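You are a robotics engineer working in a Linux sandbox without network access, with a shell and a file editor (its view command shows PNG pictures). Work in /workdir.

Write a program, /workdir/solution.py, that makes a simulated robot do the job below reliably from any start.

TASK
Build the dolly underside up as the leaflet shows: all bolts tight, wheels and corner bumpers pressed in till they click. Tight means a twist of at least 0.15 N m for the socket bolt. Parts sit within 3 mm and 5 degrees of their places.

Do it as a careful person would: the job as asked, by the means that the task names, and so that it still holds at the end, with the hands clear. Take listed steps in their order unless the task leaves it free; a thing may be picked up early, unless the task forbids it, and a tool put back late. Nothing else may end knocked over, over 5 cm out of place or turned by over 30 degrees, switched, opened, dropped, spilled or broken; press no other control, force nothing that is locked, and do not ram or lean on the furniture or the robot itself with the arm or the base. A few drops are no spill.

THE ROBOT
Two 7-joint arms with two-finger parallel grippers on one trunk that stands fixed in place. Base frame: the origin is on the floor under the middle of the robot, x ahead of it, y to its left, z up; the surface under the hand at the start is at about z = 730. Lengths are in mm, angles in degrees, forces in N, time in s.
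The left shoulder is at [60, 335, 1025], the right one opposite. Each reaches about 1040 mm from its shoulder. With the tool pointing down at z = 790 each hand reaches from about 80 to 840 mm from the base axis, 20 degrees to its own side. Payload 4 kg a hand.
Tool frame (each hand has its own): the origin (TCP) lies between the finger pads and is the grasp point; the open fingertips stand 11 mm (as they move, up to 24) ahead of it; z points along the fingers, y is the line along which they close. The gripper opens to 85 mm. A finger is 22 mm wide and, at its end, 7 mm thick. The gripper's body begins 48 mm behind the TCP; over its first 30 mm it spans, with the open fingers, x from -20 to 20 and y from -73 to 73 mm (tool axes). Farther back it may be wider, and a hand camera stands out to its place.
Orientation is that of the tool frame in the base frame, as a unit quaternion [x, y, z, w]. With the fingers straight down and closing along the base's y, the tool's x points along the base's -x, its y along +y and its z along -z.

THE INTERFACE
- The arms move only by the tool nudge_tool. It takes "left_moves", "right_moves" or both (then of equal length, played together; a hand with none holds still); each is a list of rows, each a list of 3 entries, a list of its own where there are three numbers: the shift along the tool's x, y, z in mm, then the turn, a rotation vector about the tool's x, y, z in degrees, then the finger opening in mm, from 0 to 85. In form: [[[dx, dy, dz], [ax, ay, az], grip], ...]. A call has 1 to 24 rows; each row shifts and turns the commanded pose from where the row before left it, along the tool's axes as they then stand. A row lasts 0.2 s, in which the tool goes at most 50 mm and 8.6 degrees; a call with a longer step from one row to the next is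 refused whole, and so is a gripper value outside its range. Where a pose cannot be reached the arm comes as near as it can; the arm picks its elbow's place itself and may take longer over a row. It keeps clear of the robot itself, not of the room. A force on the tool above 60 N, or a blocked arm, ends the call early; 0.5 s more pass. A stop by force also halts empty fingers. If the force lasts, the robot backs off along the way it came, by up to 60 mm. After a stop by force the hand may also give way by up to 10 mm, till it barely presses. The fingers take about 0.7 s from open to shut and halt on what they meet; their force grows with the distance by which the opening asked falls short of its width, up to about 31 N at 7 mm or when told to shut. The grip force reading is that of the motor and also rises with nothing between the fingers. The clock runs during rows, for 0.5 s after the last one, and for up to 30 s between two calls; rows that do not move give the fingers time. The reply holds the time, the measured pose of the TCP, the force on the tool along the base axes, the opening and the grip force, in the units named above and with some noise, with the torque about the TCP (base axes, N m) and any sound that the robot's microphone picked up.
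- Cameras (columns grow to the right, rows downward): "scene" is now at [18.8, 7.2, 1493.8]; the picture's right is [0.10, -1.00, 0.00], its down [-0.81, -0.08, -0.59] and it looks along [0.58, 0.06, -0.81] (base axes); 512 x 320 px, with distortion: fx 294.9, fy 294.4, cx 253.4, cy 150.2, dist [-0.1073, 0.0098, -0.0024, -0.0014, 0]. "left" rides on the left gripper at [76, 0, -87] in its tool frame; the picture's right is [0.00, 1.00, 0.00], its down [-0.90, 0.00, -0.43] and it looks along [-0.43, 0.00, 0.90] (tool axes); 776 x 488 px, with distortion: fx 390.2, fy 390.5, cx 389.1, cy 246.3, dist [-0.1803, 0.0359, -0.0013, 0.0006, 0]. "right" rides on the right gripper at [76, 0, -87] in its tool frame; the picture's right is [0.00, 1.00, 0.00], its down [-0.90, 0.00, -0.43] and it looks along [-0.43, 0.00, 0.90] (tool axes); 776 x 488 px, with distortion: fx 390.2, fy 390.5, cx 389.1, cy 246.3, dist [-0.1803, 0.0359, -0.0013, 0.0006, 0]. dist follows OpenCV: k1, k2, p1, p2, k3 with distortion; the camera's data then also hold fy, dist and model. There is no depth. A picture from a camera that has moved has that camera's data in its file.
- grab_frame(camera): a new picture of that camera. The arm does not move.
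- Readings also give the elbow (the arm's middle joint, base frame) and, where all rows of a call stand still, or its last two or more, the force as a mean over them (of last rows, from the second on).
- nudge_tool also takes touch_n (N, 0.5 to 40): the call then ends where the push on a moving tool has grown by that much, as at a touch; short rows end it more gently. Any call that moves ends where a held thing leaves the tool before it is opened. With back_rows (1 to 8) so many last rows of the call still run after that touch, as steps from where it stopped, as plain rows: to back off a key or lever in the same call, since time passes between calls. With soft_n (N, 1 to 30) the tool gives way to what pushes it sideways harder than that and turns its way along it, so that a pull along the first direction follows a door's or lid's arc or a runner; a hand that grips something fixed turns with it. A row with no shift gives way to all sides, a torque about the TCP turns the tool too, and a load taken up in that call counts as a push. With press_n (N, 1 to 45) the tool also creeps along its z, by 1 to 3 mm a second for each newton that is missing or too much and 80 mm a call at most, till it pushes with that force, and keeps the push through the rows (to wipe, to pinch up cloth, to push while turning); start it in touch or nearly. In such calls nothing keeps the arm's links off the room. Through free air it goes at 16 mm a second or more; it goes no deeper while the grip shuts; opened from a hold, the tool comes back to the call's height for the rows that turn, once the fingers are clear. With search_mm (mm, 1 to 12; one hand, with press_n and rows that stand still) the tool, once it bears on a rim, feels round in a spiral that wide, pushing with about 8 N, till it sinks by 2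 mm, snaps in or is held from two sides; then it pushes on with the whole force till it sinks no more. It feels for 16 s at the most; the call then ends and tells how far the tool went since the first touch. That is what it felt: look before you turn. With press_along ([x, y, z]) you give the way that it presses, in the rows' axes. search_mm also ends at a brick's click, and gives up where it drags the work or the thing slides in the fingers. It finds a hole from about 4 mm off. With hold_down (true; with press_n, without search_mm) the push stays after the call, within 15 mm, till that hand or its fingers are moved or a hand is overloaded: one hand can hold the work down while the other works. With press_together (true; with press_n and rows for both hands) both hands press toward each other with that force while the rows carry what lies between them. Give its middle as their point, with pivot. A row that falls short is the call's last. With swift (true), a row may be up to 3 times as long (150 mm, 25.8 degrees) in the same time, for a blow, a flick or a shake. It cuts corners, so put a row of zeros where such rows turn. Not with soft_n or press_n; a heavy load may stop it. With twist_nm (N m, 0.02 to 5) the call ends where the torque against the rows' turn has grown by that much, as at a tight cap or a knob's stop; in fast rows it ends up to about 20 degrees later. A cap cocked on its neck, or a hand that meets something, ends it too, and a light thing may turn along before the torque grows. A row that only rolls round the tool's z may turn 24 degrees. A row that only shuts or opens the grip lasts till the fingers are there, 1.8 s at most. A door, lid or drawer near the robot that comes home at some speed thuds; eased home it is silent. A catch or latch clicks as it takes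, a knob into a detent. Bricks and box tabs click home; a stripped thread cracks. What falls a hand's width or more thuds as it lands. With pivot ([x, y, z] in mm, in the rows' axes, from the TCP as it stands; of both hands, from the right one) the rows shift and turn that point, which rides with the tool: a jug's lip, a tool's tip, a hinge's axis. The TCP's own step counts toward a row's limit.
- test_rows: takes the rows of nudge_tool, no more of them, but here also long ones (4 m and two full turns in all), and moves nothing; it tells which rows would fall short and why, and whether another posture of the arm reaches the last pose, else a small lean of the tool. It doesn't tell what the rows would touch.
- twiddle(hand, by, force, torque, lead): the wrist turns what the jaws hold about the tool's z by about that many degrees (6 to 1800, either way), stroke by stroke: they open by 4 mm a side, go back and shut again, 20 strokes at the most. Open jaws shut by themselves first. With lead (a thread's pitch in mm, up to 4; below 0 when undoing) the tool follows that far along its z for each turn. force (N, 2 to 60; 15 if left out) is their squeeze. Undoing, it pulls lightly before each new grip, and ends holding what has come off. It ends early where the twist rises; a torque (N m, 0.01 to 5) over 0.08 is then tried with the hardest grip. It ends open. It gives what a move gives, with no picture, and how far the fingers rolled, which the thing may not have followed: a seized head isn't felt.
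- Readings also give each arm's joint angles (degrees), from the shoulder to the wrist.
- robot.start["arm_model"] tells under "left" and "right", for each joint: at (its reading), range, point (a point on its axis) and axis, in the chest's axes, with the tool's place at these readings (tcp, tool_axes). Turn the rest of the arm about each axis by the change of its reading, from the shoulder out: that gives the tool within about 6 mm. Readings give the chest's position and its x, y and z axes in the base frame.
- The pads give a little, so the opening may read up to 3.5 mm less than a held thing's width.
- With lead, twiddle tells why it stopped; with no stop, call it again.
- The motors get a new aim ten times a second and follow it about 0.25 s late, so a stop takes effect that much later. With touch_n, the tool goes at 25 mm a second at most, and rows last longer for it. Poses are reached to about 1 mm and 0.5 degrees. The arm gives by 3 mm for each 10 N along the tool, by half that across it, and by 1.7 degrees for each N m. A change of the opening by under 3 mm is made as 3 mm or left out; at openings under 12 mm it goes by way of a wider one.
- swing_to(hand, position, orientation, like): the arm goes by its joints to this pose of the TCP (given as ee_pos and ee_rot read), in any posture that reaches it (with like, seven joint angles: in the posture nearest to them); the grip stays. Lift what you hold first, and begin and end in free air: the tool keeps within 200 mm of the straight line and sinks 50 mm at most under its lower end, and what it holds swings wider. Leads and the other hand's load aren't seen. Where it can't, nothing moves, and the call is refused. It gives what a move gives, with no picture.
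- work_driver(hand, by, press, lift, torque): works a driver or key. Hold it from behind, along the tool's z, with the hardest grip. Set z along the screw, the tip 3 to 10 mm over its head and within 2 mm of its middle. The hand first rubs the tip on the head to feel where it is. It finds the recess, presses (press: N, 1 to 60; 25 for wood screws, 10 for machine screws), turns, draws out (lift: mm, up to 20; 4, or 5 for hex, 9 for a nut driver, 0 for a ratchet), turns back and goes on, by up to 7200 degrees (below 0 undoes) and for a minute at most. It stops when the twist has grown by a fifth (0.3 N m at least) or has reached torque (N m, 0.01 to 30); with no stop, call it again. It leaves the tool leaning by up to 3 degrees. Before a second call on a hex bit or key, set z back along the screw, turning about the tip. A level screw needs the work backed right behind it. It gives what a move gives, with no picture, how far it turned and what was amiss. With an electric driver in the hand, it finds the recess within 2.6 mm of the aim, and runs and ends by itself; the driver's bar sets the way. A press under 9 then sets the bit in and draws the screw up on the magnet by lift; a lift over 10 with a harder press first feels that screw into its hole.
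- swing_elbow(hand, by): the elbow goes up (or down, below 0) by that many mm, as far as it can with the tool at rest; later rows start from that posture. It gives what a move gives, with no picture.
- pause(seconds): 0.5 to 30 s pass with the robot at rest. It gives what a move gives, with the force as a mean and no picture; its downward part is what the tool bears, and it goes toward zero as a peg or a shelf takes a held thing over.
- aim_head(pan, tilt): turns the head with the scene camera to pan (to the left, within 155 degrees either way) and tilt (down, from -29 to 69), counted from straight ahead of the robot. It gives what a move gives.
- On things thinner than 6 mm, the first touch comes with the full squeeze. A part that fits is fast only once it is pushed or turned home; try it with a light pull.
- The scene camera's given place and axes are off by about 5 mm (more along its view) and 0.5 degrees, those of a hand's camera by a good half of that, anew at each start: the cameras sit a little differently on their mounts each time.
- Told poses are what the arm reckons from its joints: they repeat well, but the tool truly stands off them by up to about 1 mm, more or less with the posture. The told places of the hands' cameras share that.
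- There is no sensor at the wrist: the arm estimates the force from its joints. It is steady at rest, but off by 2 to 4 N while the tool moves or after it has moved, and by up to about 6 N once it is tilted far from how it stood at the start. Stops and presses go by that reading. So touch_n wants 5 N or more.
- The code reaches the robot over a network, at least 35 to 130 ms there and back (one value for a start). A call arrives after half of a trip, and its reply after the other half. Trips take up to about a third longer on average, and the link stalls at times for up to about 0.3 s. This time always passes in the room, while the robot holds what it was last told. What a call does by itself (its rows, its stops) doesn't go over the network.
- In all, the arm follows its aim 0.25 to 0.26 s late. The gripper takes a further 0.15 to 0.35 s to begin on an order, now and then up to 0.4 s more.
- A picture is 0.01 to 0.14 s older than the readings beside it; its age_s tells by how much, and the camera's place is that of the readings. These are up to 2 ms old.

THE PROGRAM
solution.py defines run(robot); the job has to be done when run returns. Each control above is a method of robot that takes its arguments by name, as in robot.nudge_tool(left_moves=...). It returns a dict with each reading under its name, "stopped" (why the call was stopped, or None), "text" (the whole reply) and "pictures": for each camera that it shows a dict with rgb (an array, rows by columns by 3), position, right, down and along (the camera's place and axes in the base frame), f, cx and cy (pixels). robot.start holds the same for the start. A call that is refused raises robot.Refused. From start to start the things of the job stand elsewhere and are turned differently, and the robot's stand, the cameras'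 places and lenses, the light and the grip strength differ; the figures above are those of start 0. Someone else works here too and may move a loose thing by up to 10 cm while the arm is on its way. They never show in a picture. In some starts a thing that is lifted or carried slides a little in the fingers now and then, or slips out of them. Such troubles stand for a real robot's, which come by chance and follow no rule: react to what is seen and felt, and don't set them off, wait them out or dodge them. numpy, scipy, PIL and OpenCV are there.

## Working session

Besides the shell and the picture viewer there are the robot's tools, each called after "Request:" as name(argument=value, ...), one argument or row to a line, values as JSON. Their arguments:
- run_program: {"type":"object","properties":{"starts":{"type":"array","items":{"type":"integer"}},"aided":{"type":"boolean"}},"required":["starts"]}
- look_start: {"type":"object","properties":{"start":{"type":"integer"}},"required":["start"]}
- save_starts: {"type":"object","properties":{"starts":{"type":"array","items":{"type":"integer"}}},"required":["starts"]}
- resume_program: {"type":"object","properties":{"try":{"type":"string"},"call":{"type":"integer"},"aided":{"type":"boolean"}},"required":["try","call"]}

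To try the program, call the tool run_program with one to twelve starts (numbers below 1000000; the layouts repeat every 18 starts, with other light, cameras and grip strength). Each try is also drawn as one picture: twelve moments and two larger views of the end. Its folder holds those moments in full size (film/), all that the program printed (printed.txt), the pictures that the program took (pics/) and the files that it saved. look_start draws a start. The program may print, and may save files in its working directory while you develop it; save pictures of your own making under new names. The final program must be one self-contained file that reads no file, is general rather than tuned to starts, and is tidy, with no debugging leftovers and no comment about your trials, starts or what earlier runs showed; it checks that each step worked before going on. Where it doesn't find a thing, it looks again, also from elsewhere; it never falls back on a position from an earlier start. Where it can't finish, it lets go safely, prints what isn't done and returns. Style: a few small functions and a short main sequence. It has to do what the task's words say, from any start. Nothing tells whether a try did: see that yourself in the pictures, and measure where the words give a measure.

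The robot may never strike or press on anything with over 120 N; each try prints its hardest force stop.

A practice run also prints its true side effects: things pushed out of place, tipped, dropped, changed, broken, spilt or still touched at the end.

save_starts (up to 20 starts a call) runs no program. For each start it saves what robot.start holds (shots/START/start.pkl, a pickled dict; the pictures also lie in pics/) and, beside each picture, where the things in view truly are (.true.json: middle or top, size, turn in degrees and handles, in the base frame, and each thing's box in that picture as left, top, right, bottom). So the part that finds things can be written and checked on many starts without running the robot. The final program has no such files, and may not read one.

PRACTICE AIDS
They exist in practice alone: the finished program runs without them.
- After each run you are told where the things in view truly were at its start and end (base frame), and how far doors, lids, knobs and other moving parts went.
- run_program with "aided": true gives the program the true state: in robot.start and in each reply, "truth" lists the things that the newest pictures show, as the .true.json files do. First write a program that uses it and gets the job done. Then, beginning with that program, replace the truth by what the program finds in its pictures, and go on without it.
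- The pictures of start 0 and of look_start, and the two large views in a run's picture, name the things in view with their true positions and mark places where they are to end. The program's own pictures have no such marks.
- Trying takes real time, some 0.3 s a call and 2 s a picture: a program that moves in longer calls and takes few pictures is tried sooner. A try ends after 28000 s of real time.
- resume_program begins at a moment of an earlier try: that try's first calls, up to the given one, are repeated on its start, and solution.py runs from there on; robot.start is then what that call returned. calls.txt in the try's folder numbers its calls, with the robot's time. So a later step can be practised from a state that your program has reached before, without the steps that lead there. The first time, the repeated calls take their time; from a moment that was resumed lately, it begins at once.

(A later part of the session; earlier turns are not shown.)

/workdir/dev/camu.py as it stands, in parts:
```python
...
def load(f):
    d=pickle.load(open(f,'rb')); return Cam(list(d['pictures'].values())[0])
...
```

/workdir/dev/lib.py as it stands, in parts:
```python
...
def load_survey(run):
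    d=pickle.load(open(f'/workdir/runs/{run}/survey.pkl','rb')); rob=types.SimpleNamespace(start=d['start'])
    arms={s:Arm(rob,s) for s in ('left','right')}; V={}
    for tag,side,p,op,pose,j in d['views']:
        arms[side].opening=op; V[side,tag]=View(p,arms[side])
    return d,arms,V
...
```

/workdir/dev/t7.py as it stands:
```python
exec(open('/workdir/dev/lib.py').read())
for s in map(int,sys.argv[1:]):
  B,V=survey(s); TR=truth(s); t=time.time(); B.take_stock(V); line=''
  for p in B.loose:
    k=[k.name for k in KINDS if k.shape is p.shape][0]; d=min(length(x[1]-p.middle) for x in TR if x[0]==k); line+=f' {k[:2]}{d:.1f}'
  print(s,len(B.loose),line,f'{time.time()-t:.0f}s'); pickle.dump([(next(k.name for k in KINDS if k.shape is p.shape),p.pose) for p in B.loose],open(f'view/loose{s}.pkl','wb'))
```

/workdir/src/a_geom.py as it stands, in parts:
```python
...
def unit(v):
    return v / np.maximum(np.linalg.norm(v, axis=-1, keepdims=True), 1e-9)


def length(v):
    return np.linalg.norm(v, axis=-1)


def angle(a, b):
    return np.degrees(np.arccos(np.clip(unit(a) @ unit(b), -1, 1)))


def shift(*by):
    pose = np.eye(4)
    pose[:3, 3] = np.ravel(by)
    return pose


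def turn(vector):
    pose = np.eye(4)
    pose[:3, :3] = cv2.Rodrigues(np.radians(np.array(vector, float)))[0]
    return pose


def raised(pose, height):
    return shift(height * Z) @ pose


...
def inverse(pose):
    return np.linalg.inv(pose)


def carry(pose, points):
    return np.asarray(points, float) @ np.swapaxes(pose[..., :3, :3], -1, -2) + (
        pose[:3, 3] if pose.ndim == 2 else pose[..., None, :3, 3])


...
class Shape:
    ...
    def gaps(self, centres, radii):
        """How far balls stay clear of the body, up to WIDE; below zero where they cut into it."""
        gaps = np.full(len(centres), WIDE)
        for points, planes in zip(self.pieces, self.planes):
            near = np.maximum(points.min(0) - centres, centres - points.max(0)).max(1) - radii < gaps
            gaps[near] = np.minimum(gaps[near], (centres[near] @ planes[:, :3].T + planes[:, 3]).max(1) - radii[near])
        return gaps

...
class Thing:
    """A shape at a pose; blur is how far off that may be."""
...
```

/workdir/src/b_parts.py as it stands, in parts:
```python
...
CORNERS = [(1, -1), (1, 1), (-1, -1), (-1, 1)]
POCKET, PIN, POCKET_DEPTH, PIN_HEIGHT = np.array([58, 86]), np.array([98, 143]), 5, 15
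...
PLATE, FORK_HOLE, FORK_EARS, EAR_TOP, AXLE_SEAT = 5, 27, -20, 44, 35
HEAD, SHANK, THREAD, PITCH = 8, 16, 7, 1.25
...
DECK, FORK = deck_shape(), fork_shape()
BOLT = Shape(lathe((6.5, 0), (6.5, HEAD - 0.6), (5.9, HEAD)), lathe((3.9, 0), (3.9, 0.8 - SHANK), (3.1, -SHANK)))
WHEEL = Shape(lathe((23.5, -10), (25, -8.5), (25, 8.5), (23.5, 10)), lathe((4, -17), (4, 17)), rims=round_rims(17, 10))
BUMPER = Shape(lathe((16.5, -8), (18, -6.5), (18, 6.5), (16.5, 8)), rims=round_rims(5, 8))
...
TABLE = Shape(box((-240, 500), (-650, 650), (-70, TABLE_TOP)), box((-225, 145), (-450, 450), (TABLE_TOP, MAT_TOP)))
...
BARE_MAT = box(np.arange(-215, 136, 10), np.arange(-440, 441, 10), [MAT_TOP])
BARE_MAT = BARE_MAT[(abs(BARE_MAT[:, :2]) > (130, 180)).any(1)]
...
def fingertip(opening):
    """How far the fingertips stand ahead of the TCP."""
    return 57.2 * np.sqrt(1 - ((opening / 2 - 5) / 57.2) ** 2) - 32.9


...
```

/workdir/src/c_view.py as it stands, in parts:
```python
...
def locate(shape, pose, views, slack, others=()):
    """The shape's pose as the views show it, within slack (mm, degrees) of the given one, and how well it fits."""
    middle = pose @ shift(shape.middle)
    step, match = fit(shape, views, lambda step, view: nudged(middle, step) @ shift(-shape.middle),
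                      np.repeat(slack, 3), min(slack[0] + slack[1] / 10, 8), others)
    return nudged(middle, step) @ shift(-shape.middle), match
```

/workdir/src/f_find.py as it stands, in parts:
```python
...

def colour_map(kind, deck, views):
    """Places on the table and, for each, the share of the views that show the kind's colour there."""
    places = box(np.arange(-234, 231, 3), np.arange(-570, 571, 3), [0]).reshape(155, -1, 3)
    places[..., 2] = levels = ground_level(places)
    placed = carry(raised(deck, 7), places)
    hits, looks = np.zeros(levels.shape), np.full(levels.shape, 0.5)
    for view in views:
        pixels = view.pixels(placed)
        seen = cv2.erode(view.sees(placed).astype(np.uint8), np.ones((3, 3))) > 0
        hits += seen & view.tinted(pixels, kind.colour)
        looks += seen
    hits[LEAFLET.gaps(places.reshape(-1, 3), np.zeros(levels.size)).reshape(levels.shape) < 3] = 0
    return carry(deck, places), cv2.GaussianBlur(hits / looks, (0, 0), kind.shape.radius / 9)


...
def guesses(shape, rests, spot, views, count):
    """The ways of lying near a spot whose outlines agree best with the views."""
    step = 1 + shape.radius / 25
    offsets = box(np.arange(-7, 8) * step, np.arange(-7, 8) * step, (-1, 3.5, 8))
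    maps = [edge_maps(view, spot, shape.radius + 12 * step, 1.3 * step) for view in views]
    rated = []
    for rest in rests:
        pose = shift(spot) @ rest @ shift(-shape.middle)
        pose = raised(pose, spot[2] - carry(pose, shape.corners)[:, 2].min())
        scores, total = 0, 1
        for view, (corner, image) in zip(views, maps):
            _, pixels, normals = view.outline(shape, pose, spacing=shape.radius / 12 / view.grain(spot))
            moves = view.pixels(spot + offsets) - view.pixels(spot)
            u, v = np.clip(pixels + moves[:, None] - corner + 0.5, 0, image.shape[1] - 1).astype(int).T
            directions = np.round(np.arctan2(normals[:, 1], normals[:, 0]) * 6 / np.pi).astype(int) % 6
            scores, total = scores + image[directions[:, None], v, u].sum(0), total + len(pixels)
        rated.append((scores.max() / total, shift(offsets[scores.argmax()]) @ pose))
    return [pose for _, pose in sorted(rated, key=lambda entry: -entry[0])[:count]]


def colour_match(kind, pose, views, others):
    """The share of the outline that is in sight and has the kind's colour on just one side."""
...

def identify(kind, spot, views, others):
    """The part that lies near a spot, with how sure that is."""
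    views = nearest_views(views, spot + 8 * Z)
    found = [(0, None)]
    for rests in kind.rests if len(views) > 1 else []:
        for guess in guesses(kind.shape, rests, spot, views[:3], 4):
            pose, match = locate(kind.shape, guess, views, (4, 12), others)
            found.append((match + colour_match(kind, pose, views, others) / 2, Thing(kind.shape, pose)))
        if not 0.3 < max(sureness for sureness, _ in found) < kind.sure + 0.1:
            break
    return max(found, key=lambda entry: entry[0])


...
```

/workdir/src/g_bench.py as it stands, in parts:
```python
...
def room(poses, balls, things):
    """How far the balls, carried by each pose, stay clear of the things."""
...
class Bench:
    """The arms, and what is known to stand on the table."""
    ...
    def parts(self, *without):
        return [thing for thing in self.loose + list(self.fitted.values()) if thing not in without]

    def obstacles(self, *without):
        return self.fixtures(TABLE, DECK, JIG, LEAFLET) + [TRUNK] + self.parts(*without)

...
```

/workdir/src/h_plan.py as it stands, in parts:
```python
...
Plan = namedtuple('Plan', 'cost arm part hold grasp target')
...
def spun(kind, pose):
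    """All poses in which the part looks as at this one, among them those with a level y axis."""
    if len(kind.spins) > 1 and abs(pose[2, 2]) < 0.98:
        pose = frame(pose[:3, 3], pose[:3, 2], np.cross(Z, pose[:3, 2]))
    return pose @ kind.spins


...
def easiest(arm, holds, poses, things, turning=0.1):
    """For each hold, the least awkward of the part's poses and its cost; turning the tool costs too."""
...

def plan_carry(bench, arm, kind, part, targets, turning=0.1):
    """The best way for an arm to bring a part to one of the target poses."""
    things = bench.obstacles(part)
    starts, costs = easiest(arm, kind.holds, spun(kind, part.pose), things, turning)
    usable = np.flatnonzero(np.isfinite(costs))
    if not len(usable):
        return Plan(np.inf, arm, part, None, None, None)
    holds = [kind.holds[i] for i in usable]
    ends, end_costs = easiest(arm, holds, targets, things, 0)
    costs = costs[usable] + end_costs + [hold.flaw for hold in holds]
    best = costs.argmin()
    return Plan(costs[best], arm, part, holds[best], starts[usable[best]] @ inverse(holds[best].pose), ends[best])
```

View /workdir/view/a.png

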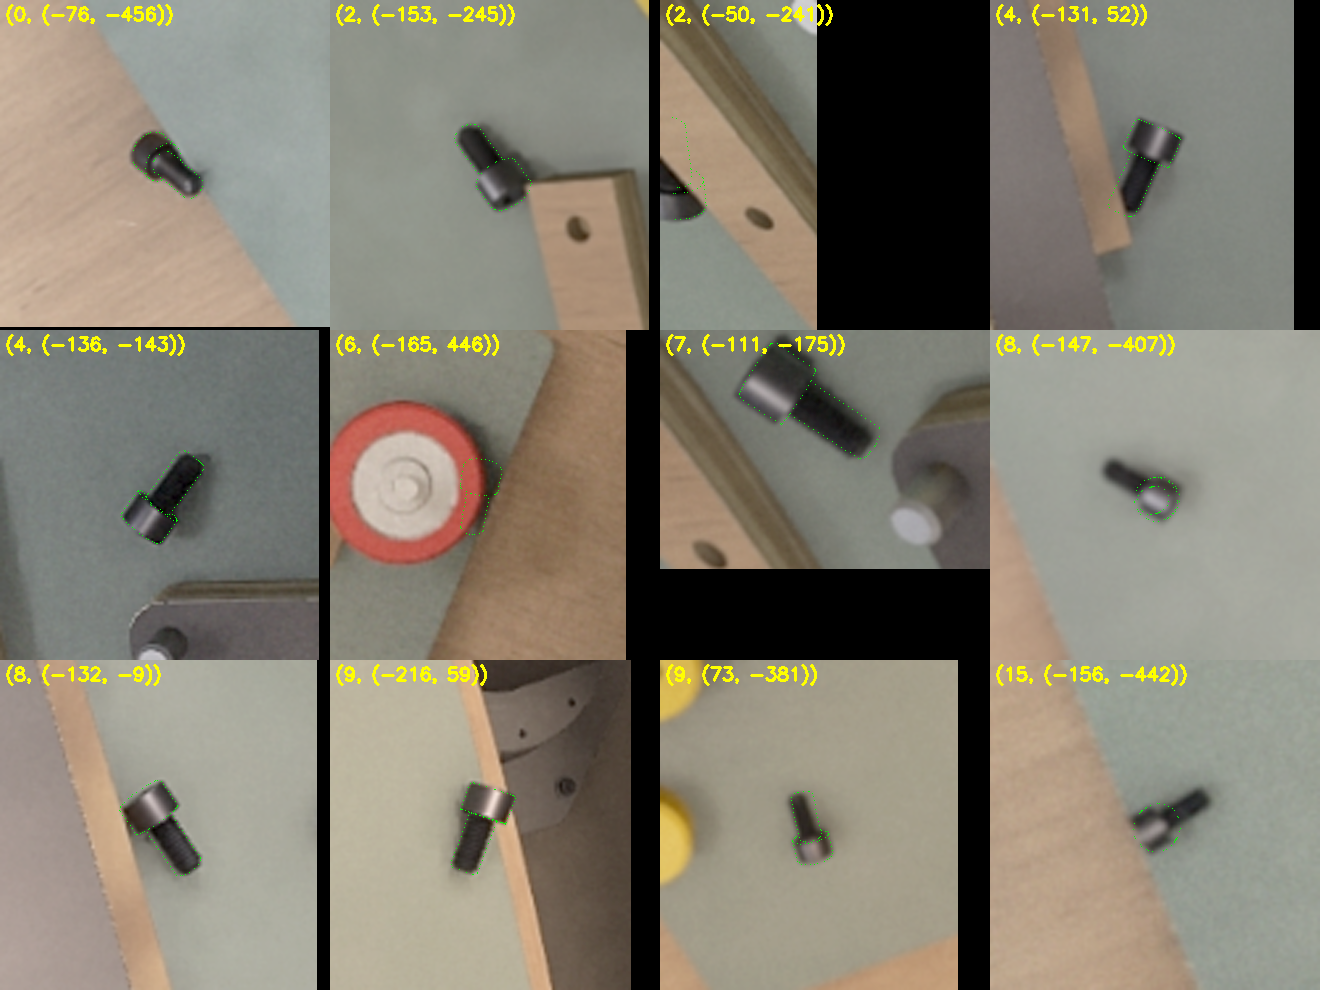

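```bash
cd /workdir && cat > src/e_kinds.py <<'E'


# ---------------------------------------------------------------- the four kinds of part

Hold = namedtuple('Hold', 'pose width flaw')


def headings(*leans):
    """Turns: each lean (a rotation vector) at so many headings."""
    return np.array([turn(Z * 360 * i / count) @ turn(lean) for lean, count in leans for i in range(count)])


def holds(point, width, leans, offsets, depths, turns, flaw=0):
    """Poses of a part in the tool frame, with the tool leaning and a point of the part offset and so deep on the pads."""
    return [Hold(shift(x, 0, fingertip(width) - depth) @ turn((180 + lean) * Y) @ turned @ shift(-np.array(point)),
                 width, flaw + abs(x) / 7 + (max(depths) - depth) / 3)
            for lean in leans for x in offsets for depth in depths for turned in turns]


class Kind:
    """What the program knows of one kind of part.

    colour: its test against the mat; sure: the least sureness that counts as seeing it; rests: ways it may lie,
    the usual ones first; spins: turns that leave it unchanged; holds: ways to carry it to its seat; pinches: ways
    that only do for moving it on the table; seat: its place on the deck or, with on_fork, on the fork;
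    entry: how far it goes in; push: the force that it is put in with.
    """

    def __init__(self, **facts):
        vars(self).update(facts)


AS_IT_IS, BOTH_ENDS, ACROSS = headings((0 * X, 1)), headings((0 * X, 2)), headings((0 * X, 4))[1::2]
ROUND, BOTH_FACES = headings((0 * X, 24)), headings((0 * X, 24), (180 * X, 24))
DISC_RESTS = [AS_IT_IS, headings((25 * X, 8), (50 * X, 12), (85 * X, 12))]
FORKS = Kind(
    name='fork', shape=FORK, sure=0.52, spins=AS_IT_IS, on_fork=False, entry=POCKET_DEPTH, push=12,
    colour=lambda light, red, blue: (red + blue > 0.075) & (abs(red - blue + 0.03) < 0.1) & (light > -0.8),
    rests=[headings((0 * X, 30)),
           headings((99 * X, 20), (-99 * X, 20), (-104 * Y, 20), (139 * Y, 20), (25 * Y, 20), (-25 * Y, 20))],
    holds=holds((FORK_EARS, 0, 28), 31.2, range(-70, 71, 10), [0], [13, 10], BOTH_ENDS),
    pinches=holds((FORK_EARS, 0, 33), 26, (-55, -45, -35, 35, 45, 55), [0], [12], ACROSS, 2),
    seat=lambda corner: shift(*POCKET * corner, -POCKET_DEPTH) @ turn(-90 * corner[1] * Z))
BOLTS = Kind(
    name='bolt', shape=BOLT, sure=0.66, spins=ROUND, on_fork=True, entry=SHANK - THREAD, push=8,
    colour=lambda light, red, blue: (light < -1) & (red < 0.3),
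    rests=[headings((79 * X, 20), (45 * X, 10), (120 * X, 12), (180 * X, 1))],
    holds=holds((0, 0, HEAD / 2), 13, range(-65, 66, 10), (-7.5, -6, -3, 0, 3, 6, 7.5), [4.5, 3.2], AS_IT_IS),
    pinches=holds((0, 0, HEAD / 2), 13, np.outer((-1, 1), range(80, 141, 15)).flat, (-6, 0, 6), [4], AS_IT_IS)
    + holds((0, 0, -4), 26, [0], (-9, -5, 0, 5, 9), [4], headings((79 * Y, 18)), 2),
    seat=lambda corner: shift(FORK_HOLE, 0, PLATE + THREAD))
WHEELS = Kind(
    name='wheel', shape=WHEEL, sure=0.75, spins=BOTH_FACES, on_fork=True, entry=EAR_TOP - AXLE_SEAT + 4, push=12,
    colour=lambda light, red, blue: red > 0.55, rests=DISC_RESTS,
    holds=holds((0, 0, 0), 50, range(-90, 91, 15), (-4, 0, 4), [8], AS_IT_IS), pinches=[],
    seat=lambda corner: shift(FORK_EARS, 0, AXLE_SEAT) @ turn(90 * X))
BUMPERS = Kind(
    name='bumper', shape=BUMPER, sure=0.7, spins=BOTH_FACES, on_fork=False, entry=PIN_HEIGHT, push=12,
    colour=lambda light, red, blue: blue < -0.45, rests=DISC_RESTS,
    holds=holds((0, 0, 0), 34, range(-45, 46, 15), (-6, 0, 6), [5.5, 3], AS_IT_IS), pinches=[],
    seat=lambda corner: shift(*PIN * corner, 8))
KINDS = [FORKS, BOLTS, WHEELS, BUMPERS]
E
python - <<'E'
def sub(f,a,b):
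    s=open(f).read(); assert s.count(a)==1,(f,a,s.count(a)); open(f,'w').write(s.replace(a,b))
s=open('src/h_plan.py').read(); i=s.index('def plan_carry')
open('src/h_plan.py','w').write(s[:i]+'''def plan_carry(bench, arms, kind, part, holds, targets, turning=0.1):
    """The best way for one of the arms to bring a part to one of the target poses, or None."""
    things, plans = bench.obstacles(part), []
    for arm in arms:
        starts, costs = easiest(arm, holds, spun(kind, part.pose), things, turning)
        usable = np.flatnonzero(np.isfinite(costs))
        if len(usable):
            ends, end_costs = easiest(arm, [holds[i] for i in usable], targets, things, 0)
            plans += [Plan(costs[i] + cost + holds[i].flaw, arm, part, holds[i], starts[i] @ inverse(holds[i].pose), end)
                      for i, end, cost in zip(usable, ends, end_costs) if np.isfinite(cost)]
    return cheapest(plans)


def cheapest(plans):
    return min(filter(None, plans), key=lambda plan: plan.cost, default=None)


def resting_places(bench, kind, part):
    """Poses in which the part could lie on the mat, from the roomiest and handiest spots on."""
    spots = carry(bench.deck.pose, BARE_MAT[(abs(BARE_MAT[:, :2] + (40, 0)) < (150, 400)).all(1)])
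    clear = room([shift(spot) for spot in spots], np.array([[0, 0, 0, kind.shape.radius + 22]]), bench.obstacles(part)[1:])
    merits = clear - length(spots[:, :2] - (520, 0)) / 15 - 30 * (length(spots - part.middle) < 40)
    places = []
    for _ in range(4):
        spot = spots[merits.argmax()]
        merits[length(spots - spot) < 120] = -np.inf
        places += [laid(kind.shape, heading @ kind.rests[0][0], spot) for heading in ROUND[::3][:len(kind.rests[0])]]
    return places


def plan_relay(bench, kind, part, seats):
    """A way to lay the part down where it can be taken to its seat from, or None."""
    holds, places = kind.holds + kind.pinches, resting_places(bench, kind, part)
    if plan_carry(bench, bench.arms, kind, part, holds, np.concatenate([spun(kind, place) for place in places])):
        for place in places:
            plan = plan_carry(bench, bench.arms, kind, part, holds, spun(kind, place))
            if plan and plan_carry(bench, bench.arms, kind, Thing(kind.shape, place), kind.holds, seats):
                return plan
''')
sub('src/f_find.py','''        pose = shift(spot) @ rest @ shift(-shape.middle)
        pose = raised(pose, spot[2] - carry(pose, shape.corners)[:, 2].min())
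        scores, total = 0, 1
''','''        pose, scores, total = laid(shape, rest, spot), 0, 1
''')
sub('src/f_find.py','''def colour_map(''','''def laid(shape, rest, spot):
    """The pose of a shape that lies on a spot, turned by rest."""
    pose = shift(spot) @ rest @ shift(-shape.middle)
    return raised(pose, spot[2] - carry(pose, shape.corners)[:, 2].min())


def settled(shape, pose, deck, views):
    """The pose slid along the line of sight till the shape just rests on the ground, if it nearly does."""
    corners = carry(inverse(deck) @ pose, shape.corners)
    gap = min(ground.gaps(corners, np.zeros(len(corners))).min() for ground in (TABLE, DECK))
    sight = sum(unit(view.eye - pose[:3, 3]) for view in views)
    return shift(-gap * sight / sight[2]) @ pose if abs(gap) < 4 else pose


def colour_map(''')
sub('src/f_find.py','''def identify(kind, spot, views, others):
    """The part that lies near a spot, with how sure that is."""''','''def recognise(kind, guess, deck, views, others):
    """How sure it is that a part lies about as guessed, and that part."""
    pose, match = locate(kind.shape, guess, views, (4, 12), others)
    sureness = match + colour_match(kind, pose, views, others) / 2
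    return sureness, Thing(kind.shape, settled(kind.shape, pose, deck, views))


def identify(kind, spot, deck, views, others):
    """The part that lies near a spot, with how sure that is."""''')
sub('src/f_find.py','''        for guess in guesses(kind.shape, rests, spot, views[:3], 4):
            pose, match = locate(kind.shape, guess, views, (4, 12), others)
            found.append((match + colour_match(kind, pose, views, others) / 2, Thing(kind.shape, pose)))
''','''        found += [recognise(kind, guess, deck, views, others) for guess in guesses(kind.shape, rests, spot, views[:3], 4)]
''')
sub('src/f_find.py','identify(kind, spot, views, others)\n        shares','identify(kind, spot, deck, views, others)\n        shares')
E
cat > dev/t10.py <<'E'
exec(open('/workdir/dev/lib.py').read())
for s in map(int,sys.argv[1:]):
    d,arms,V=load_survey(f'012_start{s}'); D,E=pickle.load(open(f'view/cal012_{s}.pkl','rb'))
    B=Bench(types.SimpleNamespace(start=d['start'])); B.deck=Thing(DECK,D); K={k.name:k for k in KINDS}
    B.loose=[Thing(K[n].shape,p) for n,p in pickle.load(open(f'view/loose{s}.pkl','rb'))]
    print('start',s,D[:3,3])
    for k in KINDS:
        t=time.time(); line=''
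        for c in CORNERS:
            seats=spun(k,B.seat(k,c)); parts=[p for p in B.loose if p.shape is k.shape]
            p=cheapest(plan_carry(B,B.arms,k,p,k.holds,seats) for p in parts); tag=''
            if not p: p=cheapest(plan_relay(B,k,p,seats) for p in parts); tag='RELAY'
            if p:
                rel=p.target@inverse(p.hold.pose); part=p.part
                line+=f' | {tag} {p.arm.side[0]} {p.cost:4.1f} {angle(p.grasp[:3,2],-Z):2.0f}>{angle(rel[:3,2],-Z):2.0f} f{p.hold.flaw:.1f}'
                if tag: line+=f' w{p.hold.width} {np.round(carry(inverse(D),p.part.middle)[:2])}>{np.round(carry(inverse(D),p.target[:3,3])[:2])}'
            elif parts: part=parts[0]; line+=f' | NONE {np.round(carry(inverse(D),part.middle))} {angle(part.pose[:3,2],Z):.0f}'
            else: line+=' missing'; continue
            B.loose.remove(part); B.fitted[k,c]=Thing(k.shape,B.seat(k,c))
        print(f'  {k.name:6}',line,f'{time.time()-t:.0f}s')
E
export OMP_NUM_THREADS=1 OPENBLAS_NUM_THREADS=1; (python dev/t7.py 0 1 2 3 4 5 > view/o1.txt & python dev/t7.py 6 7 8 9 10 15 > view/o2.txt; wait); cat view/o1.txt view/o2.txt;  (python dev/t10.py 0 1 2 3 4 5 > view/o1.txt & python dev/t10.py 6 7 8 9 10 15 > view/o2.txt; wait); cat view/o1.txt view/o2.txt | grep -E "start|RELAY|NONE|missing|bolt"
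```

```text
0 16  wh1.7 wh1.2 wh1.2 wh0.9 bu0.8 bu1.1 bu0.6 bu0.8 fo1.6 fo1.6 fo1.7 fo1.7 bo1.8 bo1.4 bo2.2 bo2.4 10s
1 16  wh0.8 wh3.5 wh0.3 wh0.4 bu0.7 bu1.0 bu1.3 bu1.5 fo0.8 fo0.6 fo1.3 fo1.5 bo1.8 bo2.2 bo3.1 bo1.6 11s
2 16  wh0.5 wh1.7 wh1.0 wh0.9 bu1.0 bu0.5 bu0.6 bu1.3 fo1.1 fo1.3 fo0.3 fo0.4 bo2.2 bo2.2 bo1.8 bo2.2 10s
3 16  wh0.6 wh1.2 wh2.5 wh1.6 bu1.2 bu0.7 bu0.8 bu0.9 fo1.6 fo1.6 fo1.2 fo1.2 bo1.8 bo1.9 bo1.5 bo1.6 10s
4 16  wh0.2 wh0.9 wh0.7 wh0.1 bu1.0 bu1.3 bu1.0 bu0.9 fo1.0 fo1.3 fo0.7 fo0.8 bo1.8 bo1.8 bo2.2 bo1.8 9s
5 16  wh1.0 wh0.8 wh0.4 wh0.7 bu1.3 bu1.1 bu1.2 bu1.1 fo0.3 fo0.4 fo0.7 fo0.4 bo2.6 bo2.8 bo1.9 bo2.1 8s
6 16  wh1.4 wh1.1 wh1.2 wh1.8 bu1.9 bu1.3 bu2.0 bu1.6 fo1.3 fo1.3 fo1.2 fo0.4 bo3.0 bo2.1 bo2.8 bo4.5 14s
7 16  wh0.8 wh0.9 wh0.8 wh1.7 bu0.6 bu0.5 bu2.2 bu0.7 fo1.3 fo1.6 fo2.1 fo1.0 bo2.2 bo2.1 bo1.1 bo2.1 11s
8 16  wh2.0 wh1.8 wh0.4 wh4.1 bu1.1 bu1.6 bu1.6 bu1.5 fo1.1 fo2.1 fo1.3 fo1.1 bo1.9 bo9.3 bo2.2 bo1.8 13s
9 16  wh1.8 wh2.4 wh233.0 wh0.7 bu1.6 bu0.6 bu1.2 bu1.0 fo1.6 fo1.5 fo1.5 fo2.6 bo2.7 bo4.5 bo1.8 bo1.8 15s
10 16  wh1.5 wh0.5 wh1.2 wh2.3 bu1.5 bu1.8 bu2.6 bu1.3 fo1.2 fo1.8 fo0.8 fo1.4 bo2.6 bo2.6 bo2.3 bo2.7 7s
15 16  wh1.3 wh1.1 wh2.2 wh1.6 bu1.2 bu1.6 bu1.4 bu1.5 fo1.0 fo1.0 fo1.2 fo1.4 bo1.7 bo8.0 bo1.3 bo3.4 12s
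start 0 [584.75  50.54 759.97]
  bolt    |  r  6.4  9>65 f1.3 |  l  6.9 59>15 f1.5 |  r  6.3 72> 5 f1.1 | RELAY r 14.0 63> 0 f3.3 w26 [ -77. -455.]>[-185.  -14.] 9s
start 1 [684.17 100.4  759.94]
  fork    |  l  4.2 40>40 f0.0 |  l  3.1 10>10 f0.0 |  l  2.6 11>10 f0.0 | RELAY l  5.9 35>35 f2.0 w26 [174. 272.]>[-105.  250.] 0s
  bolt    |  r  5.6  5>65 f0.9 |  l  6.1  7>65 f0.9 |  l  6.3 10>65 f1.3 |  r  8.8 14>65 f0.9 11s
start 2 [684.04 100.65 759.93]
  fork    |  l  4.5 41>40 f0.0 |  l  3.1  9>10 f0.0 |  l  3.4 10>10 f0.0 | RELAY l  7.4 56>55 f2.0 w26 [143. 430.]>[  25. -340.] 0s
  bolt    |  l  6.0  8>65 f1.3 |  r  6.4  8>65 f1.3 | RELAY r  7.6 11>14 f1.5 w13 [-153. -245.]>[-175. -104.] | RELAY r 10.4  4> 0 f3.3 w26 [ -51. -239.]>[-175. -104.] 20s
start 3 [534.1    0.19 760.  ]
  bolt    |  l  6.4 61>15 f1.5 |  l  6.9 59>15 f1.5 |  l  6.6 11>65 f0.9 |  r  8.1 13>65 f0.9 10s
start 4 [535.72 149.97 759.99]
  bolt    |  l  6.6  9>65 f1.3 |  r  7.3 11>65 f0.9 |  r 16.2 15>65 f1.5 | RELAY r  5.6  4> 1 f0.9 w13 [-136. -143.]>[-175. -154.] 23s
start 5 [534.87  -0.07 759.9 ]
  bolt    |  r  6.4  7>65 f1.3 |  l  6.9 59>15 f1.3 |  r  7.3 60>15 f1.5 |  r  7.8  7>65 f0.9 9s
start 6 [634.37  -0.85 759.92]
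  bolt    |  l  5.2  2>45 f0.9 |  l  5.8  7>65 f1.3 |  r  7.0  8>65 f1.3 |  r 10.8 65>15 f1.5 15s
start 7 [534.29 101.49 759.91]
  bolt    |  r  6.4  8>65 f1.3 |  r  7.1  9>65 f1.3 |  r  9.8 14>65 f0.9 |  l 18.6 51>25 f1.5 11s
start 8 [634.43  99.73 759.98]
  bolt    |  r  6.6 10>65 f1.3 |  l  6.7 10>65 f1.3 | RELAY r 13.1  4> 0 f3.3 w26 [-132.   -8.]>[-185.  -94.] | NONE [-147. -406.   -5.] 173 7s
start 9 [683.78 100.43 759.98]
  bolt    |  r  6.6 10>65 f1.3 |  r  6.8 11>65 f0.9 | RELAY r  4.2  5> 1 f0.0 w13 [  72. -380.]>[-185.  -84.] | RELAY r 12.7 16> 0 f3.3 w26 [-216.   59.]>[-185.  -84.] 25s
start 10 [633.96  49.87 760.  ]
  bolt    |  r  6.5 10>65 f1.3 |  l  7.2 10>65 f1.3 |  l  7.3 60>15 f1.5 |  r  7.4 11>65 f0.9 9s
start 15 [534.34  99.3  759.94]
  bolt    |  r  7.1 10>65 f1.3 |  r 16.4 47>25 f1.5 | RELAY r  9.9  1> 0 f2.0 w26 [-156. -436.]>[-185.  -24.] |  r  7.6  1>45 f1.3 15s
```

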